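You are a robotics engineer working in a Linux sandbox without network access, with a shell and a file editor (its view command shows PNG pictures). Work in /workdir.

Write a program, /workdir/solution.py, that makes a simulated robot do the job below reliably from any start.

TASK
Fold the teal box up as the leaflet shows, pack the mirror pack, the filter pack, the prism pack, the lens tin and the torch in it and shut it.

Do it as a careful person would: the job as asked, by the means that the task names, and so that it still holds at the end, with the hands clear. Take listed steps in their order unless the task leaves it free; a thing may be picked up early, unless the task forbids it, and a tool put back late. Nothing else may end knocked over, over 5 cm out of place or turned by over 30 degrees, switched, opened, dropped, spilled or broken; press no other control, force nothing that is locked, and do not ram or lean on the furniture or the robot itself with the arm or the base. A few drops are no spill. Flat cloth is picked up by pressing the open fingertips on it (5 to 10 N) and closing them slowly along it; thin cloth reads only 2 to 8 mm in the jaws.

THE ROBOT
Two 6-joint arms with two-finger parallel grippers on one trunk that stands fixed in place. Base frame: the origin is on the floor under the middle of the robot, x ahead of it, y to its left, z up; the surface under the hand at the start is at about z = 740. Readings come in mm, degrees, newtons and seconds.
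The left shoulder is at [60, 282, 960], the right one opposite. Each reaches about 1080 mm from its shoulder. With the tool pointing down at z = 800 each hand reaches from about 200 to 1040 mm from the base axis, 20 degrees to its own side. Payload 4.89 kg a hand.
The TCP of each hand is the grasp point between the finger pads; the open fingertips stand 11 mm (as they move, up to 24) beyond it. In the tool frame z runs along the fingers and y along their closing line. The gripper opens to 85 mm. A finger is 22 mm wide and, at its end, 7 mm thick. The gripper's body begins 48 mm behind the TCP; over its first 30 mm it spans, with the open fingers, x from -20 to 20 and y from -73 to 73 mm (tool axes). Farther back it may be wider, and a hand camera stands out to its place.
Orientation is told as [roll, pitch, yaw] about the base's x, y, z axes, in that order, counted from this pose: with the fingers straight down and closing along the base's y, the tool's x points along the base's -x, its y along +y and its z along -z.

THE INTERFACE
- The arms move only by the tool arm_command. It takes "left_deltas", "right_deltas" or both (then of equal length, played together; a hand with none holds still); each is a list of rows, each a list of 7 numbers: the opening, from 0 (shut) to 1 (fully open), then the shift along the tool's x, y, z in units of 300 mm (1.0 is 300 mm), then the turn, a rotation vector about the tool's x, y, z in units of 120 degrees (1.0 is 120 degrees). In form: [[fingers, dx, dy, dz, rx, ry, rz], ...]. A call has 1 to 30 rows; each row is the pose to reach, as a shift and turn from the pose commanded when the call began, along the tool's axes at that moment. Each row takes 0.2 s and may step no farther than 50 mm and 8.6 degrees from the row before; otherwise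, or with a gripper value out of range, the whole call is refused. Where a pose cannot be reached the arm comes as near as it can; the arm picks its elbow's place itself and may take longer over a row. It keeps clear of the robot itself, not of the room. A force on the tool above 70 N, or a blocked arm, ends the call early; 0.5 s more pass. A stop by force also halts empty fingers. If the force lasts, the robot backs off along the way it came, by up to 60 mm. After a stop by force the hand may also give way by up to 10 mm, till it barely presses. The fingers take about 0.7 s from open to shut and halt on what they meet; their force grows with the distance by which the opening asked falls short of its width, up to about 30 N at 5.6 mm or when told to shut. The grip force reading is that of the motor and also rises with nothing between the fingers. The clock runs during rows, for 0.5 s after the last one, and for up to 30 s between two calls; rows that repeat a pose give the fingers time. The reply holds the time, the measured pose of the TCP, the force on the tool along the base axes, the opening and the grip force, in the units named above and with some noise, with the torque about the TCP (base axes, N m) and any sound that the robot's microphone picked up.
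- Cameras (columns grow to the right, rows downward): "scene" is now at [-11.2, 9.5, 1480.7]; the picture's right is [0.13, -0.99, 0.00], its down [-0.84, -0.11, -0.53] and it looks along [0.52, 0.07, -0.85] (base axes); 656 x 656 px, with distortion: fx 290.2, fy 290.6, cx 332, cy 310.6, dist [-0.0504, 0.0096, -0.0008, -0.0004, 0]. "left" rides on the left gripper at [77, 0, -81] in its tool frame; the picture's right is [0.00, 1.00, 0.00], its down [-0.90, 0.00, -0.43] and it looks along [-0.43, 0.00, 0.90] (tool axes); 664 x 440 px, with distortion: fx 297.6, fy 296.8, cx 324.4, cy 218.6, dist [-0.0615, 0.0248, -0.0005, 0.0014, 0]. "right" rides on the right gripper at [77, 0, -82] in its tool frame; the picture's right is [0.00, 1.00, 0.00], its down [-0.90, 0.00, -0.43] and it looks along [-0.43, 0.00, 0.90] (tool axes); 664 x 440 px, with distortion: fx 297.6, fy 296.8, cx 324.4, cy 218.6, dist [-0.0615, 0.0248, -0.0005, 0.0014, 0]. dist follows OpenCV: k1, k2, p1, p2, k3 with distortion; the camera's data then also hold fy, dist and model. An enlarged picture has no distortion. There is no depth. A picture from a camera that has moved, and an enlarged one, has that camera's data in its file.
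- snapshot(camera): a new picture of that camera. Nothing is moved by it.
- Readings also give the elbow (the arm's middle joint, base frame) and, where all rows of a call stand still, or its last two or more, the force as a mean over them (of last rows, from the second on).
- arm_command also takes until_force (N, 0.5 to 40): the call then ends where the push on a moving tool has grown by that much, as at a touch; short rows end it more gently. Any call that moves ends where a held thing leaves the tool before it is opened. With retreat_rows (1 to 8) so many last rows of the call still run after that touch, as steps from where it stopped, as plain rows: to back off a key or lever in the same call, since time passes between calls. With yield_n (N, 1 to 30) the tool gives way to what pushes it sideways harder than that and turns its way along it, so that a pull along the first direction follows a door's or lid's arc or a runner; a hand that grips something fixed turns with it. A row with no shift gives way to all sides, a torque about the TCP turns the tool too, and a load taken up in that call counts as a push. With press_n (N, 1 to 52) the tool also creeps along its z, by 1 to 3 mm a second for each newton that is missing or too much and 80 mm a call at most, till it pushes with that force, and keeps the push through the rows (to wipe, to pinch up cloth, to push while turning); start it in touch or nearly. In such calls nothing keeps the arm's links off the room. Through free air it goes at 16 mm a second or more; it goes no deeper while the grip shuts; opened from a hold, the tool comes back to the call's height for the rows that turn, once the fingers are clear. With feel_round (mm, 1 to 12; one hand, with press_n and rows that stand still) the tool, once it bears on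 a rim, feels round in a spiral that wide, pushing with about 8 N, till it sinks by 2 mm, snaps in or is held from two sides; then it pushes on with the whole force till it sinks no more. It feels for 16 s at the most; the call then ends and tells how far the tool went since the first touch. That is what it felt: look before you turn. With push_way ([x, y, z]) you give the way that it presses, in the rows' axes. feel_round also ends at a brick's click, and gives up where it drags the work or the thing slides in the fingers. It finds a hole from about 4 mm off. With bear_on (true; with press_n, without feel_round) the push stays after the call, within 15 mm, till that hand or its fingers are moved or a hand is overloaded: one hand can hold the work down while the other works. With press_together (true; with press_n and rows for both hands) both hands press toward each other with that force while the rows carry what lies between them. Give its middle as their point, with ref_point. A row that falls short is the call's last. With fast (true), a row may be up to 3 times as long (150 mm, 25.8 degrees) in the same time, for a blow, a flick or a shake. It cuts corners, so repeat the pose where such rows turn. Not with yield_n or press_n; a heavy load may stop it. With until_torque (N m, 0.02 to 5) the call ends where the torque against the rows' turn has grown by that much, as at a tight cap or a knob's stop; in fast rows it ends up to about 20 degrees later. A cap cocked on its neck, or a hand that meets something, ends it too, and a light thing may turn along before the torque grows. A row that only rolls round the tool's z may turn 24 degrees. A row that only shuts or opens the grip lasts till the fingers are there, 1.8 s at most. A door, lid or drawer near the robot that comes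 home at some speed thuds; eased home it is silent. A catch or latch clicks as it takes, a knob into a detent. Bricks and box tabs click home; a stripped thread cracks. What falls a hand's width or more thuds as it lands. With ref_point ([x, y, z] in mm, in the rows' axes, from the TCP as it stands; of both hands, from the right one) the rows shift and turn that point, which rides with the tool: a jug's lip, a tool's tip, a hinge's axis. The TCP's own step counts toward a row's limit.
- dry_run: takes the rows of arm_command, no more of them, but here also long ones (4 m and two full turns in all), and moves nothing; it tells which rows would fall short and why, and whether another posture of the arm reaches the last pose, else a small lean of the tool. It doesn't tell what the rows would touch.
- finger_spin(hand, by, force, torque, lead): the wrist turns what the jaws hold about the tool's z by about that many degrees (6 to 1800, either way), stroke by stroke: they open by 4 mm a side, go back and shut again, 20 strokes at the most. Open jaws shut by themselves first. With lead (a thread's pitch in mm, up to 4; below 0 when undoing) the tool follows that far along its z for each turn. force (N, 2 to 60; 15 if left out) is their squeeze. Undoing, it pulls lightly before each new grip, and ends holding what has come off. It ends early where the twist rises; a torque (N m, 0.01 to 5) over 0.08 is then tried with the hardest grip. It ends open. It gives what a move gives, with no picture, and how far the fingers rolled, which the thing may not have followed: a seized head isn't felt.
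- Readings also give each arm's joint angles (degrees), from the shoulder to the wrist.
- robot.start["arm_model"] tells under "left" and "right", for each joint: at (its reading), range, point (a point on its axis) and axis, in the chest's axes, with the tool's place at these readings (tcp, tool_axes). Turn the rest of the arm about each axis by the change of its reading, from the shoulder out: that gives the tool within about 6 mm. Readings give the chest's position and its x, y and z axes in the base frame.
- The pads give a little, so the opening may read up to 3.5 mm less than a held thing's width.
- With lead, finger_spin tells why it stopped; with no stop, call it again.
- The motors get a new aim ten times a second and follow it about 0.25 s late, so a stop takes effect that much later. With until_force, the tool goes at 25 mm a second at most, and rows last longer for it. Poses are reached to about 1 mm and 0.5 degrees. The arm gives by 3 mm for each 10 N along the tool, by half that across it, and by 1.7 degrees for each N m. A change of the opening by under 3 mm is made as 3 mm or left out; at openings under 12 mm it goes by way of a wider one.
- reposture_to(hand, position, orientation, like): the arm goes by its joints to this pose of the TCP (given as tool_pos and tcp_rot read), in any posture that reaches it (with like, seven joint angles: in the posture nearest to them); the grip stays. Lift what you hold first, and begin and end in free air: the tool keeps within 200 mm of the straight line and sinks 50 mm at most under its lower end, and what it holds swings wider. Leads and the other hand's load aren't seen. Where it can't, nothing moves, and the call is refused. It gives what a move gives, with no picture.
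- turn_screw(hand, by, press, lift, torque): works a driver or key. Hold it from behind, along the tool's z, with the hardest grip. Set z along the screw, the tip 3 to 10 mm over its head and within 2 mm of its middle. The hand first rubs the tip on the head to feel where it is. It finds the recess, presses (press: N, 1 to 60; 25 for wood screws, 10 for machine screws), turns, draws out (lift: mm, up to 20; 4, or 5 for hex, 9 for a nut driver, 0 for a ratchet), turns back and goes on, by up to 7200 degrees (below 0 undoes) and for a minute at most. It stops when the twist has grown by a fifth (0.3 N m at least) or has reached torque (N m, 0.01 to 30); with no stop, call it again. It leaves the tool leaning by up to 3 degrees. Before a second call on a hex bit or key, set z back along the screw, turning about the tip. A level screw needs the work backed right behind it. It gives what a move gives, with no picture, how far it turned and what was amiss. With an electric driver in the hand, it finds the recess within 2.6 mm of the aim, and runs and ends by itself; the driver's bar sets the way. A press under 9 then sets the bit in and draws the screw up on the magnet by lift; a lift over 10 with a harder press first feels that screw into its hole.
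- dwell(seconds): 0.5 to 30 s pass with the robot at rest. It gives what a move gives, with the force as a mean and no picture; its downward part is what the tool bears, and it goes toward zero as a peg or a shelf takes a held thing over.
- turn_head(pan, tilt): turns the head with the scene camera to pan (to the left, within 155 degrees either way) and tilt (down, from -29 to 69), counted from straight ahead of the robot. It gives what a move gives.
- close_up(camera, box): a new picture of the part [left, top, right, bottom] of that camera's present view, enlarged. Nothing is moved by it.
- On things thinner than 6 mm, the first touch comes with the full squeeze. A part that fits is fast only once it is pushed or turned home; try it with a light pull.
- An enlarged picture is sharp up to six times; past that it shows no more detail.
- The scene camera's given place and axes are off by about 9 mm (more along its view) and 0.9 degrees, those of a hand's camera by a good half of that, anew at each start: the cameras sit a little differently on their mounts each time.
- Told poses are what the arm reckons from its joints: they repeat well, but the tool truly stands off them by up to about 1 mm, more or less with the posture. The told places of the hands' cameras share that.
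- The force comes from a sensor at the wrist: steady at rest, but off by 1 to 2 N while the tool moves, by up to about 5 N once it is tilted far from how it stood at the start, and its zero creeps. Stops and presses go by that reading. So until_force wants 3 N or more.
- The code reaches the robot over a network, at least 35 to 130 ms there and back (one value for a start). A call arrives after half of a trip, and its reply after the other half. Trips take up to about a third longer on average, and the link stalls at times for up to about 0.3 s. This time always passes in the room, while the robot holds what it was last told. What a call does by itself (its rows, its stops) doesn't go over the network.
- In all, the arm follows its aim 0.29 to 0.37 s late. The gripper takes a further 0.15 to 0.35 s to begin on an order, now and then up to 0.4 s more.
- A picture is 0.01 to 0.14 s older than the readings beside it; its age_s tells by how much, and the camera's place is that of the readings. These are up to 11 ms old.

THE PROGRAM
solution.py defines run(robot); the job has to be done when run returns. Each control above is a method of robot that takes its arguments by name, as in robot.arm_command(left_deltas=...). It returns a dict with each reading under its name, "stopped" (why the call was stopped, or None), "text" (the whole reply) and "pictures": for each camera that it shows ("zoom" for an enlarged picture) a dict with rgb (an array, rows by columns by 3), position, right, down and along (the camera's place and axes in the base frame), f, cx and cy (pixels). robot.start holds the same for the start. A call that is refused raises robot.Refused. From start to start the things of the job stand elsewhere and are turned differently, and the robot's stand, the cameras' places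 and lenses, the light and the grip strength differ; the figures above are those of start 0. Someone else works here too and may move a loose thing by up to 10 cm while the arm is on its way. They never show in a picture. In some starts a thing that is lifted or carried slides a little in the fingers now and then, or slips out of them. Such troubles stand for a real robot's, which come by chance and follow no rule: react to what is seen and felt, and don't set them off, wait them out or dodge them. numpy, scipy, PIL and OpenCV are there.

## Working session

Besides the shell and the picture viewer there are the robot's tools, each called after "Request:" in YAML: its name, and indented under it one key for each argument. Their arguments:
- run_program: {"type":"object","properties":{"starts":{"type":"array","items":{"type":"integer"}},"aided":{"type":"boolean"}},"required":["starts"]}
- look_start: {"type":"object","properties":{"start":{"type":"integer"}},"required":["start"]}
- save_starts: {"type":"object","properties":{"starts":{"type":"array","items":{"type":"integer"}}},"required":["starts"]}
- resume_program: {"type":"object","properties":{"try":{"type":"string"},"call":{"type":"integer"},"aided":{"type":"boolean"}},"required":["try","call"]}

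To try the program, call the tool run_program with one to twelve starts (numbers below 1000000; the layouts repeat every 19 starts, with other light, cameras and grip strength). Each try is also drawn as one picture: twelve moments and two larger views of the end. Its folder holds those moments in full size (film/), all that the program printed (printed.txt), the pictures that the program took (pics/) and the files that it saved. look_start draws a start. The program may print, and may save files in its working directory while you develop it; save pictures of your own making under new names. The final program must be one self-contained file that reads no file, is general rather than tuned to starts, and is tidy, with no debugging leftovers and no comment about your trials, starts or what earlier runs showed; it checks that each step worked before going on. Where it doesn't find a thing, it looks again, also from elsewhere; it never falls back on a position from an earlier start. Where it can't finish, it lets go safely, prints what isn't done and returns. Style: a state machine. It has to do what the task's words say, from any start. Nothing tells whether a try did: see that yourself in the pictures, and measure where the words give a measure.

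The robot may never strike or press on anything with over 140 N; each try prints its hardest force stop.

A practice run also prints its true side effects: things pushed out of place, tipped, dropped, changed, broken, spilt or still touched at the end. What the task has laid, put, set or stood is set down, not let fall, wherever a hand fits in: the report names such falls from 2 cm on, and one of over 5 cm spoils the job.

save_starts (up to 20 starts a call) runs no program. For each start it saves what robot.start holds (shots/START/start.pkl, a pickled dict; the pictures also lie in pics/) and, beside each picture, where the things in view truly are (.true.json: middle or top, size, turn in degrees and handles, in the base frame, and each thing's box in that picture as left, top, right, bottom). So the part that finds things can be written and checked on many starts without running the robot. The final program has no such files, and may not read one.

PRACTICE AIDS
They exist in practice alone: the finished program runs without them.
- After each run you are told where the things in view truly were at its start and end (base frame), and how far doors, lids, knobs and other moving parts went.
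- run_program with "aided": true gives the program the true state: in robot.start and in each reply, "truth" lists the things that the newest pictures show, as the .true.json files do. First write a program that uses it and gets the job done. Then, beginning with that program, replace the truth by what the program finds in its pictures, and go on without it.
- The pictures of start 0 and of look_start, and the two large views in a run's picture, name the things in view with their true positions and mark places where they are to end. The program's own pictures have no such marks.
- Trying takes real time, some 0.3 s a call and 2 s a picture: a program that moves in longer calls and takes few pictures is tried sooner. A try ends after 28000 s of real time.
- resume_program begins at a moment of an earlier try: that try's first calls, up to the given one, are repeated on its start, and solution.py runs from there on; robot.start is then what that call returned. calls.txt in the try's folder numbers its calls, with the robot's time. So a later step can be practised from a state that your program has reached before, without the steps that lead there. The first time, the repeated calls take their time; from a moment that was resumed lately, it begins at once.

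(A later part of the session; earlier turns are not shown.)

```bash
cd /workdir && sed -n 1,520p solution.py
```

```text
"""Fold the teal mailer box as its leaflet shows, pack the five goods in it and shut it.

Lengths are in mm, angles in degrees and forces in N.  The box frame has its origin on the
table under the middle of the box's floor: u points to the lid, v to the left and w up.
A hand's pose is that of the end of its shut fingertips.
"""
import itertools
import re
from collections import Counter, namedtuple
from enum import Enum

import cv2
import numpy as np
from scipy.optimize import least_squares
from scipy.spatial.transform import Rotation

TABLE = 740.0
HANDS = ("left", "right")
SIGN = {"left": 1, "right": -1}
OTHER = {"left": "right", "right": "left"}
X, Y, Z = np.eye(3)


# ---------------------------------------------------------------------------- geometry

def vec(*numbers):
    return np.array(numbers, float)


def unit(v):
    return v / np.linalg.norm(v)


def cos_sin(angle):
    return np.cos(np.radians(angle)), np.sin(np.radians(angle))


def wrap(angle, period=360.0):
    return (angle + period / 2) % period - period / 2


def turn(axis, angle):
    """The rotation by an angle about a unit axis."""
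    c, s = cos_sin(angle)
    x, y, z = axis
    return c * np.eye(3) + s * np.array([[0, -z, y], [z, 0, -x], [-y, x, 0]]) + (1 - c) * np.outer(axis, axis)


def rotation_vector(matrix):
    return np.degrees(Rotation.from_matrix(matrix).as_rotvec())


def rotation(vector):
    return Rotation.from_rotvec(np.radians(vector)).as_matrix()


def axes_from(x, z):
    """Tool axes with the fingers along z and the camera's side as near to x as can be."""
    z = unit(z)
    x = unit(x - z * (x @ z))
    return np.column_stack([x, np.cross(z, x), z])


# ---------------------------------------------------------------------------- the box

CARD = 2.8
HALF_LENGTH, HALF_WIDTH = 91.5, 86.5
WALL = 48.1
EAR_HINGE = 88.0
LID_HINGE = HALF_LENGTH + WALL
LID_LENGTH = 172.9
FLAP_HINGE = LID_HINGE + LID_LENGTH
WING_HINGE = 82.0
FRONT_EDGE, FLAP_EDGE = 195.3, 353.5

# A panel of the flat blank: the panel it hangs on, the way from the crease to the free edge,
# its outline (ending on the crease) and the outline's edges that are creases, not cuts.
Panel = namedtuple("Panel", "parent out outline creases")


def blank_panels():
    def across(half):
        return half + [(u, -v) for u, v in reversed(half)]

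    panels = {
        "floor": Panel(None, None, across([(-HALF_LENGTH, HALF_WIDTH), (HALF_LENGTH, HALF_WIDTH)]), (0, 1, 2)),
        "front wall": Panel("floor", -X, across([(-HALF_LENGTH, 88), (-139.3, 88)]), (1,)),
        "wall top": Panel("front wall", -X, across([(-139.3, 84), (-146.3, 84)]), (1,)),
        "inner wall": Panel("wall top", -X, across(
            [(-146.3, 84), (-192.5, 80.5), (-192.5, 67), (-FRONT_EDGE, 64), (-FRONT_EDGE, 32), (-192.5, 29)]), ()),
        "back wall": Panel("floor", X, across([(HALF_LENGTH, 88), (LID_HINGE, 88)]), (1,)),
        "lid": Panel("back wall", X, across([(LID_HINGE, WING_HINGE), (FLAP_HINGE, WING_HINGE)]), (0, 1, 2)),
        "flap": Panel("lid", X, across([(FLAP_HINGE, 78), (FLAP_EDGE, 65)]), ()),
    }
    side = [(-EAR_HINGE, HALF_WIDTH), (-EAR_HINGE, 134.8), (EAR_HINGE, 134.8), (EAR_HINGE, HALF_WIDTH)]
    wing = [(146.5, WING_HINGE), (153, 97), (170, 110.5), (193, 121.8), (292, 121.8), (307, WING_HINGE)]
    for name, s in SIGN.items():
        panels[f"{name} side"] = Panel("floor", s * Y, [(u, s * v) for u, v in side], (0, 2))
        panels[f"{name} wing"] = Panel("lid", s * Y, [(u, s * v) for u, v in wing], ())
        for end, e, tip in (("front", -1, 147.5), ("back", 1, 144.5)):
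            ear = [(EAR_HINGE, 90.5), (tip, 90.5), (tip, 122), (tip - 19, 133), (EAR_HINGE, 133)]
            panels[f"{name} {end} ear"] = Panel(f"{name} side", e * X, [(e * u, s * v) for u, v in ear], ())
    return panels


PANELS = blank_panels()
HINGES = [name for name in PANELS if name != "floor"]
PLACE = ["x", "y", "heading"]


def hangs_on(name, hinge):
    return name is not None and (name == hinge or hangs_on(PANELS[name].parent, hinge))


def contains(outline, points):
    """Which of the points lie in an outline."""
    (u0, v0), (u1, v1) = np.array(outline).T, np.roll(outline, -1, 0).T
    u, v = points[:, :1], points[:, 1:2]
    crossed = ((v0 > v) != (v1 > v)) & (u < u0 + (u1 - u0) * (v - v0) / (v1 - v0 + 1e-9))
    return crossed.sum(1) % 2 == 1


def sample_panels(spacing=7.0):
    """Points along all outlines: their panel, place, tangent and outward way, and whether they are on a cut."""
    rows = []
    for index, panel in enumerate(PANELS.values()):
        corners = np.array([(u, v, 0.0) for u, v in panel.outline])
        for k, (a, b) in enumerate(zip(corners, np.roll(corners, -1, 0))):
            tangent = unit(b - a)
            outward = np.cross(tangent, Z)
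            outward *= -1 if contains(panel.outline, ((a + b) / 2 + outward)[None])[0] else 1
            count = max(1, int(np.linalg.norm(b - a) / spacing))
            cut = k not in panel.creases and k < len(corners) - 1
            rows += [(index, a + (b - a) * (i + 0.5) / count, tangent, outward, cut) for i in range(count)]
    return [np.array(column) for column in zip(*rows)]


EDGE_PANEL, EDGE_POINT, EDGE_TANGENT, EDGE_OUTWARD, EDGE_CUT = sample_panels()


class Box(dict):
    """The box's place on the table and the angle of each crease, from flat."""

    def changed(self, values):
        return Box({**self, **values})

    @property
    def origin(self):
        return vec(self["x"], self["y"], TABLE)

    @property
    def axes(self):
        return turn(Z, self["heading"])

    def to_base(self, points):
        return np.asarray(points, float) @ self.axes.T + self.origin

    def to_box(self, points):
        return (np.asarray(points, float) - self.origin) @ self.axes

    def frames(self):
        """For each panel, the rotation and shift that take its flat middle plane to the base frame."""
        frames = {}
        for name, panel in PANELS.items():
            if panel.parent is None:
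                frames[name] = self.axes, self.origin + Z * CARD / 2
                continue
            axes, shift = frames[panel.parent]
            fold = turn(vec(panel.out[1], -panel.out[0], 0), self[name])
            crease = vec(*panel.outline[0], 0)
            frames[name] = axes @ fold, shift + axes @ (crease - fold @ crease)
        return tuple(np.array(part) for part in zip(*frames.values()))

    def outline_points(self):
        axes, shifts = self.frames()
        return each_times(axes[EDGE_PANEL], EDGE_POINT) + shifts[EDGE_PANEL]


def each_times(matrices, vectors):
    return np.einsum("nij,nj->ni", matrices, vectors)


# ---------------------------------------------------------------------------- seeing the box

class View:
    """A picture with its camera; mount is the correction (shift, turn) of the camera's told pose."""

    def __init__(self, camera, picture, mount=np.zeros(6)):
        self.camera, self.picture = camera, picture
        self.rgb = np.asarray(picture["rgb"], np.float32)
        red, green, blue = cv2.split(cv2.GaussianBlur(self.rgb, (0, 0), 0.8))
        light = red + green + blue + 15
        self.green = 2 * green - red - blue
        self.teal = (((np.minimum(green, blue) - red) / light > 0.075) & (self.green / light > 0.09)
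                     & (blue > 0.72 * green))
        self.wood = (red - blue) / light > 0.11
        self.dark = (light < 190) & ~self.teal
        self.set_mount(mount)

    def set_mount(self, mount):
        told = np.column_stack([self.picture[key] for key in ("right", "down", "along")])
        self.axes = told @ rotation(mount[3:])
        self.position = self.picture["position"] + told @ mount[:3]

    def project(self, points):
        lens = self.picture
        local = (points - self.position) @ self.axes
        x, y = (np.clip(local[..., k] / np.maximum(local[..., 2], 1.0), -1.8, 1.8) for k in (0, 1))
        k1, k2, p1, p2, k3 = lens.get("dist", np.zeros(5))
        r2 = x * x + y * y
        gain = 1 + r2 * (k1 + r2 * (k2 + r2 * k3))
        x, y = (x * gain + 2 * p1 * x * y + p2 * (r2 + 2 * x * x),
                y * gain + 2 * p2 * x * y + p1 * (r2 + 2 * y * y))
        return np.stack([lens["f"] * x + lens["cx"], lens.get("fy", lens["f"]) * y + lens["cy"]], -1)

    def shows(self, pixels, margin=4):
        size = np.array(self.rgb.shape[1::-1])
        return ((pixels > margin) & (pixels < size - 1 - margin)).all(-1)


def sample(image, pixels):
    """An image's values at pixels of any shape; zero outside it."""
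    grid = pixels.reshape(-1, pixels.shape[-2], 2).astype(np.float32)
    values = cv2.remap(np.asarray(image, np.float32), grid, None, cv2.INTER_LINEAR)
    return values.reshape(pixels.shape[:-1] + image.shape[2:])


def search_place(view, box, reach, swing):
    """The place, within a reach and swing of the box's, at which its shape covers most teal and least table."""
    evidence = cv2.GaussianBlur(view.teal.astype(np.float32) - view.wood, (0, 0), 1.0)
    shape = box.to_box(box.outline_points())
    middles = np.array([shape[EDGE_PANEL == k].mean(0) for k in range(len(PANELS))])[EDGE_PANEL]
    shape = (shape + 0.15 * (middles - shape))[::6]
    step, turn_step = max(reach / 16, 8.0), 6.0
    while step > 1:
        offsets = np.arange(-reach, reach + 0.1, step)
        shifts = box.origin + np.array([(x, y, 0) for x in offsets for y in offsets])
        headings = box["heading"] + np.arange(-swing, swing + 0.1, turn_step)
        scores = np.array([sample(evidence, view.project(shifts[:, None] + shape @ turn(Z, h).T)).mean(1)
                           for h in headings])
        best = np.argwhere(scores >= scores.max() - 0.002)
        i, j = best[len(best) // 2]
        box = box.changed({"x": shifts[j, 0], "y": shifts[j, 1], "heading": wrap(headings[i])})
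        reach, swing, step, turn_step = 1.5 * step, 1.5 * turn_step, step / 2, turn_step / 2
    return box, scores.max()


def meets_card(frames, eye, points, own, before):
    """Which rays from the eye through the points meet another panel, up to this far beyond the point."""
    rays = points - eye
    limit = 1 + before / np.linalg.norm(rays, axis=1)
    met = np.zeros(len(points), bool)
    for index, (panel, axes, shift) in enumerate(zip(PANELS.values(), *frames)):
        start, ways = (eye - shift) @ axes, rays @ axes
        reach = -start[2] / np.where(np.abs(ways[:, 2]) < 1e-6, 1e-6, ways[:, 2])
        met |= (own != index) & (reach > 0) & (reach < limit) & contains(panel.outline, start + ways * reach[:, None])
    return met


# Points of panels and where a view shows them; the normals are a pixel long, and longer in close views.
Edges = namedtuple("Edges", "panel flat pixel normal")


def expected_edges(view, box, hinge="floor"):
    """Where the view should show the teal end, on the panels that hang on a hinge."""
    frames = box.frames()
    chosen = np.array([hangs_on(name, hinge) for name in PANELS])[EDGE_PANEL]
    panel, cut = EDGE_PANEL[chosen], EDGE_CUT[chosen]
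    axes = frames[0][panel]
    middle = each_times(axes, EDGE_POINT[chosen]) + frames[1][panel]
    tangent, outward = each_times(axes, EDGE_TANGENT[chosen]), each_times(axes, EDGE_OUTWARD[chosen])
    to_eye = view.position - middle
    facing = (axes[:, :, 2] * to_eye).sum(1) / np.linalg.norm(to_eye, axis=1)
    face = np.sign(facing)[:, None] * CARD / 2
    point = middle + axes[:, :, 2] * face
    pixel = view.project(point)
    along = view.project(point + tangent) - pixel
    length = np.linalg.norm(along, axis=1)
    normal = along[:, ::-1] * (1, -1) / (length[:, None] + 1e-9)
    rim_in_view = (outward * to_eye).sum(1) > 0
    beyond = point + 2.5 * outward - 2 * axes[:, :, 2] * face * rim_in_view[:, None]
    normal *= np.sign((normal * (view.project(beyond) - pixel)).sum(1))[:, None]
    rim = (normal * (view.project(middle - axes[:, :, 2] * face) - pixel)).sum(1)
    normal *= np.maximum(1, 300 / np.linalg.norm(to_eye, axis=1))[:, None]
    behind_finger = sample(view.dark, pixel[:, None] - normal[:, None] * vec(3, 6)[:, None]).min(1) > 0.5
    keep = (view.shows(pixel) & ~behind_finger & (length > 0.25) & (np.abs(facing) > 0.15)
            & ~meets_card(frames, view.position, point, panel, -0.5)
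            & (cut & (rim > 1.0) | ~meets_card(frames, view.position, beyond, panel, 1000.0))
            & (cut | ~rim_in_view))
    return Edges(panel[keep], (EDGE_POINT[chosen] + Z * face)[keep], pixel[keep], normal[keep])


def find_edges(view, edges, reach):
    """For each expected edge, how far along its normal the teal ends, and how clearly (0 to 1)."""
    if not len(edges.pixel):
        return np.zeros(0), np.zeros(0)
    steps = np.arange(-reach - 2, reach + 2.1, 0.5)
    lines = edges.pixel[:, None] + edges.normal[:, None] * steps[:, None]
    tangent = edges.normal[:, None, ::-1] * (1, -1)
    profile = np.mean([sample(view.green, lines + k * tangent) for k in (-1.5, 0, 1.5)], 0)
    drop = profile[:, :-4] - profile[:, 4:]
    inside = sample(view.teal, lines[:, :-8])
    clarity = np.clip(2.5 * drop[:, 2:-2] / (np.abs(profile[:, :-8]) + 15), 0, None) * inside
    peak = (drop[:, 2:-2] >= drop[:, 1:-3]) & (drop[:, 2:-2] > drop[:, 3:-1])
    offsets = steps[4:-4]
    merit = peak * np.minimum(clarity, 1) * (1 - 0.4 * (offsets / reach) ** 2)
    rows, best = np.arange(len(lines)), merit.argmax(1)
    before, at, after = (drop[rows, best + 2 + k] for k in (-1, 0, 1))
    fine = np.clip(0.25 * (after - before) / np.maximum(2 * at - before - after, 1e-3), -0.25, 0.25)
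    return offsets[best] + fine, np.clip((merit[rows, best] - 0.2) / 0.5, 0, 1)


def agreement(views, box, hinge="floor", reach=2.0):
    """How clearly each expected edge of what hangs on a hinge is there."""
    return np.concatenate([find_edges(view, expected_edges(view, box, hinge), reach)[1] for view in views])


def stray_teal(view, box):
    """How many teal pixels lie outside the box's shape."""
    covered = np.zeros(view.teal.shape, np.uint8)
    pixels = view.project(box.outline_points()).astype(np.int32)
    for index in range(len(PANELS)):
        cv2.fillConvexPoly(covered, cv2.convexHull(pixels[EDGE_PANEL == index]), 1)
    return (view.teal & (cv2.dilate(covered, np.ones((9, 9))) == 0)).sum()


def best_match(views, boxes, hinge="floor", reach=2.0):
    """Of several boxes, the one that has most of its edges in the views and leaves least teal unexplained."""
    return max(boxes, key=lambda box: (agreement(views, box, hinge, reach) - 0.4).sum()
               - sum(stray_teal(view, box) for view in views) / 100)


def fit(views, box, hinges=(), mounts=None, reaches=(16, 10, 6, 4, 2, 2)):
    """Fit the box's place and these creases to the edges in the views; given mounts are fitted too, in place."""
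    names = PLACE + list(hinges)
    cameras = sorted({view.camera for view in views}) if mounts is not None else []
    first = np.array([box[name] for name in names] + [0.0] * 6 * len(cameras))
    spread = np.array([100.0] * 3 + [8.0] * len(hinges) + ([6.0] * 3 + [0.6] * 3) * len(cameras))
    values = np.concatenate([first[:len(names)]] + [mounts[camera] for camera in cameras])

    def apply(values):
        for camera, mount in zip(cameras, values[len(names):].reshape(-1, 6)):
            mounts[camera] = mount
        for view in views if cameras else ():
            view.set_mount(mounts[view.camera])
        return box.changed(dict(zip(names, values)))

    def positions(values, found):
        axes, shifts = apply(values).frames()
        pixels = np.vstack([view.project(each_times(axes[edges.panel], edges.flat) + shifts[edges.panel])
                            for view, edges in zip(views, found)])
        normals = np.vstack([edges.normal for edges in found])
        return (pixels * normals).sum(1) / (normals ** 2).sum(1)

    for reach in reaches:
        found = [expected_edges(view, apply(values)) for view in views]
        offset, clarity = (np.concatenate(part) for part in
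                           zip(*(find_edges(view, edges, reach) for view, edges in zip(views, found))))
        now = positions(values, found)
        slopes = np.column_stack([(positions(values + 0.05 * e, found) - now) / 0.05 for e in np.eye(len(values))])
        step = np.zeros(len(values))
        for scale in (reach, reach / 2, reach / 4, reach / 4):
            weight = clarity / (1 + ((offset - slopes @ step) / scale) ** 2)
            step = np.linalg.solve((slopes.T * weight) @ slopes + np.diag(spread ** -2.0),
                                   (slopes.T * weight) @ offset + (first - values) / spread ** 2)
        values = values + step
    return apply(values)


def measure(views, box, expected):
    """The box as the views show it, where these creases were just to be bent to the expected angles."""
    hinges = list(expected)
    box = best_match(views, [fit(views, guess, hinges) for guess in (box.changed(expected), box)])
    for hinge in hinges:
        if (agreement(views, box, hinge) - 0.6).sum() < 0:
            guess = best_match(views, [box.changed({hinge: angle}) for angle in range(-20, 115, 3)], hinge, 4.0)
            box = best_match(views, [box, fit(views, guess, hinges, reaches=(6, 4, 2))])
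    return box


def obstructed(views, points):
    """Which points of the table are in some view, and in none of them bare wood or card."""
    shown, bare = False, False
    for view in views:
        pixels = view.project(points)
        shown |= view.shows(pixels) & (sample(view.dark, pixels) < 0.5)
        bare |= sample(cv2.blur(np.float32(view.wood | view.teal), (5, 5)), pixels) > 0.5
    return shown & ~bare


# ---------------------------------------------------------------------------- seeing the goods

TRAY = TABLE + 4

# A good's size, its colour (hue, spread of hue, least saturation; none for the tin) and its spot in the box.
Good = namedtuple("Good", "length width height colour spot")
GOODS = {
    "mirror pack": Good(55, 40, 18, (218, 17, 0.30), (52, 35)),
    "filter pack": Good(50, 36, 17, (53, 10, 0.35), (-43, 37)),
    "prism pack": Good(56, 26, 22, (135, 22, 0.20), (4, -4)),
    "lens tin": Good(46, 46, 19, None, (55, -33)),
    "torch": Good(62, 26, 18, (358, 14, 0.30), (-39, -40)),
}

# The middle of the face that a good rests on, the heading of its length and the good as it lies.
Sighting = namedtuple("Sighting", "middle heading good")
WAYS = np.column_stack(cos_sin(np.arange(0, 360, 10)))


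def find_good(view, good, near, reach):
    """Where a good is, on the level and within reach of a point; None where the view doesn't show it."""
    on_its_side = good._replace(width=good.height, height=good.width)
    for good in (good, on_its_side) if good.colour else (good,):
        steps = np.arange(-reach - good.length, reach + good.length + 1.0)
        grid = np.stack(np.broadcast_arrays(near[0] + steps, near[1] + steps[:, None], near[2] + good.height), -1)
        picture = cv2.cvtColor(sample(view.rgb, view.project(grid)) / 255, cv2.COLOR_RGB2HSV)
        found = find_pack(picture, good, view.position - grid[0, 0]) if good.colour else find_tin(picture, good)
        if found:
            return Sighting(grid[0, 0] + vec(found[0], found[1], -good.height), found[2], good)
    return None


def resting_point(view, sighting):
    """The point under a good, on the table where there is wood round it and else on the tray."""
    ring = sighting.middle + np.column_stack([WAYS, np.zeros(len(WAYS))]) * 0.6 * sighting.good.length
    return vec(*sighting.middle[:2], TABLE if sample(view.wood, view.project(ring)).mean() > 0.4 else TRAY)


def find_pack(picture, good, eye):
    """The coloured patch of a top view, if any, whose hull is that of the pack seen from the eye."""
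    hue, spread, least = good.colour
    mask = (np.abs(wrap(picture[..., 0] - hue)) < spread) & (picture[..., 1] > least) & (picture[..., 2] > 0.12)
    mask = cv2.morphologyEx(mask.astype(np.uint8), cv2.MORPH_CLOSE, np.ones((3, 3)))
    mask = cv2.morphologyEx(mask, cv2.MORPH_OPEN, np.ones((3, 3)))
    corners = np.array(list(itertools.product((-0.5, 0.5), repeat=2))) * (good.length, good.width)

    def misfit(place, extent):
        top = place[:2] + corners @ turn(Z, place[2])[:2, :2].T
        foot = top + (eye[:2] - top) * good.height / (eye[2] + good.height)
        error = (np.vstack([top, foot]) @ WAYS.T).max(0) - extent
        return error - 0.5 * error.mean()

    fits = []
    for contour in cv2.findContours(mask, cv2.RETR_EXTERNAL, cv2.CHAIN_APPROX_SIMPLE)[0]:
        hull = cv2.convexHull(contour)
        if 0.6 < cv2.contourArea(hull) / (good.length * good.width) < 2.5:
            extent = (hull[:, 0] @ WAYS.T).max(0)
            fits += [least_squares(misfit, [*hull[:, 0].mean(0), heading], args=(extent,))
                     for heading in (0, 45, 90, 135)]
    best = min(fits, key=lambda result: result.cost, default=None)
    return tuple(best.x) if best and np.sqrt(np.mean(best.fun ** 2)) < 2.5 else None


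def rim_match(light, diameter):
    """For each point of a top view, how much of a rim runs round it."""
    slope = np.stack(np.gradient(light)[::-1], -1)
    rim = np.zeros_like(light)
    for x, y in WAYS:
        across = np.abs(slope @ np.float32([x, y])) - 1.5 * np.abs(slope @ np.float32([-y, x]))
        across = np.clip(across / 0.03, -0.3, 1)
        for radius in diameter / 2 - vec(0.5, 1.5, 2.5, 3.5):
            shift = np.float32([[1, 0, -radius * x], [0, 1, -radius * y]])
            rim += cv2.warpAffine(across, shift, light.shape) / (4 * len(WAYS))
    return np.maximum(cv2.GaussianBlur(rim, (0, 0), 0.7), 0)


def label_match(light):
    """For each point of a top view, how well the ink round it agrees with the two lines on the tin's label."""
    ink = cv2.GaussianBlur(cv2.morphologyEx(light, cv2.MORPH_BLACKHAT, np.ones((9, 9))), (0, 0), 1.2)
    y, x = np.mgrid[-17:18, -17:18]
    disc = np.hypot(x, y) < 17.5
    mean, square = (cv2.filter2D(ink ** power, -1, disc / disc.sum()) for power in (1, 2))
    best = 0
    for c, s in WAYS[:len(WAYS) // 2]:
        lines = (np.abs(x * c + y * s) < 12.5) & (np.abs(np.abs(y * c - x * s) - 4.7) < 3)
        pattern = disc * (lines - lines[disc].mean()) / (lines[disc].std() * disc.sum())
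        best = np.maximum(best, cv2.filter2D(ink, -1, pattern))
    return best / np.sqrt(np.abs(square - mean ** 2) + 1e-5)


def disc_match(picture, diameter):
    """For each point of a top view, how well a grey disc on a coloured ground fits there."""
    grey = np.clip((0.35 - picture[..., 1]) / 0.15, 0, 1) * (picture[..., 2] > 0.2)
    ground = np.clip((picture[..., 1] - 0.2) / 0.15, 0, 1)
    beyond = np.hypot(*np.mgrid[-32:33, -32:33]) - diameter / 2
    disc, ring = beyond < -1, (beyond > 2) & (beyond < 8)
    return cv2.filter2D(grey, -1, disc / disc.sum()) * cv2.filter2D(ground, -1, ring / ring.sum())


def find_tin(picture, good):
    """The place in a top view, if any, of a colourless, labelled lid with a rim all round, or of the bare underside."""
    light = cv2.GaussianBlur(np.log(picture[..., 2] + 0.05), (0, 0), 0.8)
    plain = cv2.blur(((picture[..., 1] < 0.3) & (picture[..., 2] > 0.15)).astype(np.float32), (29, 29))
    lid = rim_match(light, good.width) * label_match(light) * (plain > 0.7)
    for score, least in ((lid, 0.27), (disc_match(picture, good.width), 0.85)):
        if score.max() > least:
            row, column = np.unravel_index(score.argmax(), score.shape)
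            return column, row, None
    return None


# ---------------------------------------------------------------------------- moving the hands

TIP = 24.0
OPEN = 85.0
HALF_FINGER = 11.0
FINGER_SPAN = 92.0
GIVE = 0.4
DOWN = np.diag([-1.0, 1.0, -1.0])

Pose = namedtuple("Pose", "tip axes opening")


class Trouble(Exception):
    """A step did not go as it should."""


def setback(opening):
    """How far the fingertips draw back from their shut place as they open."""
    return 57 * (0.995 - np.sqrt(1 - (opening / 114 - 0.101) ** 2))
```

```bash
cd /workdir && sed -n 520,960p solution.py
```

```text
    return 57 * (0.995 - np.sqrt(1 - (opening / 114 - 0.101) ** 2))


def fingers_at(point, axes, opening):
    """The pose whose opened fingertips lie to both sides of a point."""
    return Pose(point + axes[:, 2] * setback(opening), axes, opening)


def upright(yaw, lean=0.0, toward=0.0):
    """Tool axes with the fingers down and the hand leaning toward a heading."""
    return turn(turn(Z, toward) @ Y, lean) @ turn(Z, yaw) @ DOWN


def shifted(pose, shift):
    return pose._replace(tip=pose.tip + shift)


def backed(pose, distance):
    return shifted(pose, -distance * pose.axes[:, 2])


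def at_height(pose, z):
    return pose._replace(tip=vec(pose.tip[0], pose.tip[1], z))


def between(a, b, part):
    return Pose(a.tip + part * (b.tip - a.tip), a.axes @ rotation(part * rotation_vector(a.axes.T @ b.axes)), b.opening)


def from_shoulder(hand, point):
    return point[:2] - (60.0, 420.0 * SIGN[hand])


def bearing(hand, point):
    """The tool's yaw over a point when the wrist is in the middle of its range."""
    x, y = from_shoulder(hand, point)
    return np.degrees(np.arctan2(y, x) + SIGN[hand] * np.arcsin(min(1, 133 / np.hypot(x, y))))


def wrist_yaw(hand, pose):
    """The tool's yaw, counted on from the middle of the wrist's range."""
    q = pose.axes @ DOWN
    middle = bearing(hand, pose.tip)
    return middle + wrap(np.degrees(np.arctan2(q[1, 0] - q[0, 1], q[0, 0] + q[1, 1])) - middle)


def route(hand, start, goal, height):
    """The way to a pose at a height, with the wrist turning inside its range."""
    ends = [at_height(pose, max(height, pose.tip[2])) for pose in (start, goal)]
    yaws = [wrist_yaw(hand, pose) for pose in ends]
    middle = between(*(pose._replace(axes=turn(Z, -yaw) @ pose.axes) for pose, yaw in zip(ends, yaws)), 0.5)
    return [ends[0], middle._replace(axes=turn(Z, np.mean(yaws)) @ middle.axes), ends[1], goal]


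class Arms:
    """Moves the hands through poses of the base frame and keeps what is commanded and what was read."""

    def __init__(self, robot):
        self.robot, self.reading = robot, robot.start
        self.pose = {hand: self.measured(hand) for hand in HANDS}
        self.clicks = 0

    def measured(self, hand):
        axes = Rotation.from_euler("xyz", self.reading[f"{hand}_tcp_rot"], degrees=True).as_matrix() @ DOWN
        return Pose(self.reading[f"{hand}_tool_pos"] + TIP * axes[:, 2], axes, min(OPEN, self.opening(hand)))

    def opening(self, hand):
        return self.reading[f"{hand}_opening"]

    def force(self, hand):
        return vec(*self.reading[f"{hand}_wrist_force"])

    def note(self, reply):
        self.reading = reply
        self.clicks += sum(line.count("click") for line in reply["text"].splitlines() if "heard" in line)
        return reply

    def resync(self, hand):
        self.pose[hand] = self.measured(hand)._replace(opening=self.pose[hand].opening)

    def deltas(self, rows):
        def row(start, pose):
            shift = start.axes.T @ (backed(pose, TIP).tip - backed(start, TIP).tip) / 300
            return [float(n) for n in (pose.opening / OPEN, *shift, *rotation_vector(start.axes.T @ pose.axes) / 120)]

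        return {f"{hand}_deltas": [row(self.pose[hand], pose) for pose in poses] for hand, poses in rows.items()}

    def rows(self, ways, step, swing):
        """The ways, cut into rows of at most a step and a swing, the hands in time with each other."""
        rows = {hand: [self.pose[hand]] for hand in ways}
        for goals in zip(*ways.values()):
            legs = [(poses[-1], goal) for poses, goal in zip(rows.values(), goals)]
            size = max(max(np.linalg.norm(b.tip - a.tip) / step,
                           np.linalg.norm(rotation_vector(a.axes.T @ b.axes)) / swing) for a, b in legs)
            count = max(1, int(np.ceil(size - 0.01)))
            for poses, (a, b) in zip(rows.values(), legs):
                poses += [between(a, b, (k + 1) / count) for k in range(count)]
        return {hand: poses[1:] for hand, poses in rows.items()}

    def move(self, ways, step=40.0, swing=8.0, rest=0):
        """Take each hand along its way; a stop because the fingers lost touch with something is passed over."""
        rows = self.rows({hand: way + way[-1:] * rest for hand, way in ways.items()}, step, swing)
        stops = 0
        while any(rows.values()):
            part = {hand: poses[:20] for hand, poses in rows.items()}
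            reply = self.note(self.robot.arm_command(**self.deltas(part)))
            stop = reply["stopped"]
            if not stop and "out of reach" not in reply["text"]:
                self.pose.update({hand: poses[-1] for hand, poses in part.items()})
                rows = {hand: poses[20:] for hand, poses in rows.items()}
                continue
            for hand in HANDS if stop else ways:
                self.resync(hand)
            stops += 1
            if "left the tool" not in (stop or "") or stops > 5:
                raise Trouble(stop or "a pose is out of reach")
            done = int(re.search(r"row (\d+)|$", stop).group(1) or 0)
            rows = self.rows({hand: poses[done:] or poses[-1:] for hand, poses in rows.items()}, step, swing)

    def touch(self, hand, goal, force=3.0):
        """Go straight toward a pose till something is felt; tells whether it was."""
        start = self.pose[hand]
        rows = self.rows({hand: [goal]}, max(4.0, np.linalg.norm(goal.tip - start.tip) / 29), 8.0)
        stop = self.note(self.robot.arm_command(**self.deltas(rows), until_force=force))["stopped"]
        way = goal.tip - start.tip
        self.pose[hand] = between(start, goal, (self.measured(hand).tip - start.tip) @ way / (way @ way) if stop else 1)
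        if stop and "as was asked" not in stop:
            self.resync(hand)
            raise Trouble(stop)
        return bool(stop)

    def bear_down(self, hand, force):
        """Press straight down with a force, and keep pressing till the hand is moved."""
        down = [float(n) for n in -self.pose[hand].axes[2]]
        rows = self.deltas({hand: [self.pose[hand]] * 3})
        self.note(self.robot.arm_command(**rows, press_n=force, bear_on=True, push_way=down))

    def grip(self, hand, opening):
        self.move({hand: [self.pose[hand]._replace(opening=opening)]}, rest=1)
        return self.opening(hand)

    def rise(self, hand, height):
        """Lift a hand straight up out of touch, and take up its pose afresh if it has strayed from the commanded."""
        if self.pose[hand].tip[2] < height - 1:
            clear = at_height(self.pose[hand], min(height, self.pose[hand].tip[2] + 25))
            self.move({hand: [between(self.pose[hand], clear, 0.5), clear, at_height(clear, height)]}, rest=1)
        if np.linalg.norm(self.measured(hand).tip - self.pose[hand].tip) > 2.5:
            self.resync(hand)

    def travel(self, hand, goal, height):
        self.rise(hand, height)
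        self.move({hand: route(hand, self.pose[hand], goal, height)[1:]}, step=45, rest=1)

    def can_reach(self, ways):
        return "short" not in self.robot.dry_run(**self.deltas(ways))["text"]

    def wait(self, seconds):
        self.note(self.robot.dwell(seconds=seconds))


# ---------------------------------------------------------------------------- poses in the box frame

def placed(box, pose):
    """A pose of the box frame in the base frame."""
    return Pose(box.to_base(pose.tip), box.axes @ pose.axes, pose.opening)


def holding_pose(u, v, toward, lean):
    """The shut fingertips on the box's floor, the hand leaning out of the other's way."""
    return Pose(vec(u, v, CARD + HALF_FINGER * cos_sin(lean)[1]), upright(toward + 180, lean, toward), 0.0)


class Crease(namedtuple("Crease", "point out length camera_side")):
    """A crease of the flat blank, on whose panel the open hand works with the narrow faces of both fingers."""

    def pose(self, first, second=None):
        """The fingertips at these (distance, height) from the crease."""
        first, second = (self.out * distance + Z * height for distance, height in (first, second or first))
        y = -self.camera_side * unit(FINGER_SPAN * np.cross(Z, self.out) + first - second)
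        x = unit(np.cross(Z, y))
        middle = self.point + (first + second) / 2 + self.out * HALF_FINGER
        return fingers_at(middle, np.column_stack([x, y, np.cross(x, y)]), OPEN)

    def under(self, angle, radius, drop):
        """The fingertips under the panel's edge as it swings up."""
        c, s = cos_sin(angle)
        return self.pose((radius * c + s * CARD / 2, radius * s - drop))

    def over(self, angle, radius, height=0.0):
        """The fingertips on the outside of a panel that is bent past the upright about a crease at a height."""
        c, s = cos_sin(angle)
        return self.pose((radius * c + s * CARD / 2, height + radius * s + (1 - c) * CARD / 2))


def side_crease(side, u=0.0):
    return Crease(vec(u, SIGN[side] * HALF_WIDTH, 0), SIGN[side] * Y, 48.3, 1)


FRONT_CREASE = Crease(-HALF_LENGTH * X, -X, FRONT_EDGE - HALF_LENGTH, 1)
LID_CREASE = Crease(LID_HINGE * X, X, FLAP_EDGE - LID_HINGE, -1)


def ear_pose(side, end, angle, last):
    """The shut fingers behind an ear of a raised side, turned as they are to be at the last angle."""
    def way(angle):
        c, s = cos_sin(angle)
        return vec(end * c, -SIGN[side] * s, 0)

    push, normal = way(last + 90), way(angle + 90)
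    axes = axes_from(-push, 0.09 * push - Z)
    thickness = HALF_FINGER * abs(axes[:, 0] @ normal) + 13 * abs(axes[:, 1] @ normal) + CARD / 2
    return Pose(vec(end * EAR_HINGE, SIGN[side] * 87.5, 15) + 42 * way(angle) - thickness * normal, axes, 0.0)


# The inner pad's u, the fingertips' w and the opening that roll the inner wall down.
ROLL = [(-100, 82, 60), (-63, 71, 55), (-55, 55, 55), (-54.5, 42.4, 55), (-55.5, 40, 44), (-59.6, 32.5, 35),
        (-61, 20, 32), (-65, 13, 28), (-70, 10, 23), (-75, 10, 18), (-80, 10, 13)]


def astride_pose(u, w, opening):
    """The fingers astride the front wall, the inner one's pad at u."""
    return fingers_at(vec(u - opening / 2, -10, w), upright(90), opening)


def lid_frame(wall, lid):
    """The middle of the lid's crease, the way along the lid and the way off its inner face."""
    c, s = cos_sin(wall)
    crease = vec(HALF_LENGTH + WALL * c, 0, CARD / 2 + WALL * s)
    c, s = cos_sin(wall + lid)
    return crease, vec(c, 0, s), vec(-s, 0, c)


def wing_pinch(side, wall, lid, angle, opening, slant):
    """A wing at an angle between the pads, the hand slanting toward the lid's free end."""
    crease, along, inward = lid_frame(wall, lid)
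    out = vec(*cos_sin(angle)) @ (SIGN[side] * Y, inward)
    c, s = cos_sin(slant)
    tip = crease + 120 * along + SIGN[side] * WING_HINGE * Y + (14 + HALF_FINGER * s) * out
    return Pose(tip, axes_from(out, -c * out - s * along), opening)


def flap_pinch(wall, lid, angle, opening):
    """The flap at an angle between the pads, the hand slanting to the left."""
    crease, along, inward = lid_frame(wall, lid)
    out = vec(*cos_sin(angle)) @ (along, inward)
    c, s = cos_sin(35)
    return Pose(crease + LID_LENGTH * along + 20 * Y + (14 + HALF_FINGER * s) * out,
                axes_from(Y, -c * out - s * Y), opening)


def corner_pose(crease, out, inward, up, angle, depth, slant):
    """One fingertip on the lid's outside and one on that of a tab, which hangs on a crease at an angle."""
    c, s = cos_sin(angle)
    reach = depth * c + s * CARD / 2
    c, s = cos_sin(35)
    opening = (depth + CARD / 2) / s
    across, down = out * c + inward * s, inward * c - out * s
    middle = crease + out * (reach - opening * c) - inward * CARD / 2 + across * opening / 2
    c, s = cos_sin(slant)
    return fingers_at(middle - 9 * abs(s) * down, axes_from(up * c + down * s, down * c - up * s), opening)


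def wing_corner(side, wall, lid, angle, slant=0.0, place=120.0):
    crease, along, inward = lid_frame(wall, lid)
    out = SIGN[side] * Y
    return corner_pose(crease + place * along + WING_HINGE * out, out, inward, along, angle, 25, slant)


def flap_corner(wall, lid, angle):
    crease, along, inward = lid_frame(wall, lid)
    return corner_pose(crease + LID_LENGTH * along - 30 * Y, along, inward, -Y, angle, 26, 35)


def back_stop_pose(u, w):
    """The open fingers behind the back wall."""
    return fingers_at(vec(u + 10, -10, w), upright(0, 25, 0), OPEN)


# ---------------------------------------------------------------------------- the job

EARS = [(side, end) for side in ("right", "left") for end in ("front", "back")]
FOLDING_PLACE = (515.0, 288.0)
PACKING_PLACE = (440.0, 290.0)
LOOKOUTS = [(400, -110), (530, -110), (400, 100), (300, -60), (430, -300), (400, 290), (300, 150)]
SPRUNG_OPEN = {"back wall": 43, "lid": 33, "left wing": 72, "right wing": 72, "flap": 72}
SETTING_TIME = 10
LEAST_WIDTH = 10
CROSSING, BESIDE_BOX = -10.0, -150.0


class Job:
    """The robot's skills with the box, and what is known of the box and the goods."""

    def __init__(self, robot):
        self.robot, self.arms = robot, Arms(robot)
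        self.mounts = {hand: np.zeros(6) for hand in HANDS}
        self.box, self.expected, self.table_views = None, {}, []
        self.packed, self.unsettled, self.astray = set(), set(), {}
        self.efforts, self.misses, self.wrong_sightings = Counter(), Counter(), Counter()
        self.tab_presses, self.flap_went_down = 0, False

    # ------------------------------------------------------------------------ moving about the box

    def placed(self, pose):
        return placed(self.box, pose)

    def go(self, hand, *poses, **how):
        self.arms.move({hand: [self.placed(pose) for pose in poses]}, **how)

    def go_both(self, *pairs, **how):
        self.arms.move({hand: [self.placed(pose) for pose in way] for hand, way in zip(HANDS, zip(*pairs))}, **how)

    def headroom(self):
        return max(self.box.outline_points()[:, 2].max() + 50, TABLE + 110)

    def travel(self, hand, pose, height=None):
        self.arms.travel(hand, self.placed(pose), self.headroom() if height is None else TABLE + height)

    def park(self, hand):
        x, y = (450, 570) if hand == "left" else (440, min(self.box["y"], 290) - 350)
        pose = Pose(vec(x, y, TABLE + 190), upright(bearing(hand, self.box.origin)), OPEN)
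        self.arms.travel(hand, pose, self.headroom() if hand == "left" else TABLE + 130)

    def clear_hands(self):
        """Park the right hand; the left one goes first where it is over it."""
        if self.arms.pose["right"].tip[2] < min(TABLE + 100, self.arms.pose["left"].tip[2]):
            self.park("left")
        self.park("right")

    def let_go(self):
        """Free both hands of whatever they pinch or press; a good is set down first."""
        for hand in HANDS:
            pose, width = self.arms.pose[hand], self.arms.opening(hand)
            if pose.opening == 0 and width > LEAST_WIDTH:
                self.arms.touch(hand, at_height(pose, TABLE))
            if pose.opening == 0 and width > 1.5:
                self.arms.grip(hand, max(30.0, width + 8))
            self.arms.move({hand: [backed(self.arms.pose[hand], 45)]}, step=15, rest=1)
            self.arms.resync(hand)

    # ------------------------------------------------------------------------ looking

    def view(self, camera):
        picture = self.robot.snapshot(camera=camera)["pictures"][camera]
        return View(camera, picture, self.mounts.get(camera, np.zeros(6)))

    def view_from(self, hand, tip, yaw, height=None):
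        middle = bearing(hand, tip)
        pose = Pose(tip, upright(middle + np.clip(wrap(yaw - middle), -155, 155)), OPEN)
        self.arms.travel(hand, pose, height or tip[2])
        return self.view(hand)

    def search_table(self, box):
        """Roughly where the box is, by the head's camera; the head turns where it doesn't see it."""
        for pan in (None, 15, 40, -10):
            if pan is not None:
                self.arms.note(self.robot.turn_head(pan=pan, tilt=58))
            found, score = search_place(self.view("scene"), box.changed({"x": 520, "y": 200}), 400, 180)
            if score > 0.55:
                return found
        raise Trouble("the box is not in sight")

    def find_blank(self):
        """Find the flat blank, and from views of it how the cameras sit on the hands."""
        box = self.box = self.search_table(Box(dict.fromkeys(PLACE + HINGES, 0.0)))
        self.park("right")
        views = [self.view_from("left", box.to_base((75, 0, 290)), box["heading"] - 90)]
        x, y, _ = box.to_base((FLAP_EDGE - FRONT_EDGE) * X)
        guesses = box, box.changed({"x": x, "y": y, "heading": wrap(box["heading"] + 180)})
        box = best_match(views, [fit(views, search_place(views[0], guess, 120, 18)[0]) for guess in guesses], reach=4.0)
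        views += [self.view_from("left", box.to_base((150, 0, 200)), box["heading"]),
                  self.view_from("left", box.to_base((0, 0, 220)), box["heading"] + 90)]
        self.park("left")
        middle = box.to_base(50 * X)
        views += [self.view_from("right", middle + (-20, -140, 250), 90),
                  self.view_from("right", middle + (-60, -60, 190), 0),
                  self.view_from("right", box.to_base((-60, -80, 100)), 20)]
        box = fit(views, box, mounts=self.mounts)
        if min(agreement([view], box).mean() for view in views) < 0.7:
            raise Trouble("the views of the blank don't agree")
        self.box, self.table_views = box, views

    def inspect(self):
        """Clear the hands and measure the box: its place, the creases just worked on and what is in it."""
        self.clear_hands()
        for _ in range(3):
            shape = self.box.to_box(self.box.changed(self.expected).outline_points())
            (front, _, _), (back, _, top) = shape.min(0), shape.max(0)
            height = max(240, top + 60, self.headroom() - TABLE)
            views = [self.view_from("left", self.box.to_base((u, v, height)), self.box["heading"] + yaw)
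                     for u, v, yaw in (((front + back) / 2, 25, -90), (front + 115, 0, 0))]
            box = measure(views, self.box, self.expected)
            if agreement(views, box).mean() < 0.6:
                box = self.measure_afresh(views)
            if agreement(views, box).mean() >= 0.6:
                self.box, self.expected = box, {}
                self.check_goods(views)
                return
            self.park("left")
            self.box = self.search_table(self.box)
        raise Trouble("the box doesn't look as it should")

    def measure_afresh(self, views):
        """Measure a box that is not as expected: it may have been moved, or its lid may have sprung open."""
        boxes = []
        for expected in [self.expected] + [SPRUNG_OPEN] * bool(self.box["flap"] > 45):
            places = [search_place(views[0], box, 130, 42)[0] for box in (self.box, self.box.changed(expected))]
            boxes += [measure(views, box, expected) for box in (self.box, *places)]
        return best_match(views, boxes)

    def confirm(self, hand):
        """Check, from where a hand is about to work, that the box has not been moved."""
        views = [self.view(hand)]
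        guesses = self.box, search_place(views[0], self.box, 100, 12)[0]
        box = best_match(views, [fit(views, guess, reaches=(8, 5, 3)) for guess in guesses], reach=3.0)
        if agreement(views, box, reach=3.0).mean() < 0.25 or np.linalg.norm(box.origin - self.box.origin) > 10:
            raise Trouble("the box is not where it was")

    def check_goods(self, views):
        """Note which of the goods handled so far lie on their spots in the open box, and which lie astray in it.

        One that has long resisted being put on its spot is left where it lies in the box.
        """
        self.astray = {}
        if self.box["flap"] < 50 or self.box["back wall"] > 65:
            return
        for name, efforts in self.efforts.items():
            sightings = filter(None, (find_good(view, GOODS[name], self.box.to_base(CARD * Z), 75) for view in views))
            inside = [sighting for sighting in sightings if np.abs(self.box.to_box(sighting.middle)[:2]).max() < 80]
            agreed = len(inside) > 1 and np.linalg.norm(inside[0].middle - inside[1].middle) < 10
            if any(self.is_stowed(name, sighting) for sighting in inside) or agreed and efforts > 6:
                self.packed.add(name)
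            elif agreed:
                self.packed.discard(name)
                self.astray[name] = inside[1]

    def is_stowed(self, name, sighting):
        """Whether a good lies on its spot, and was set down there rather than lost from the fingers."""
        askew = 0 if sighting.heading is None else wrap(sighting.heading - self.box["heading"], 180)
        off = np.linalg.norm(self.box.to_box(sighting.middle)[:2] - sighting.good.spot)
        return off < 9 and abs(askew) < 20 and name not in self.unsettled
```

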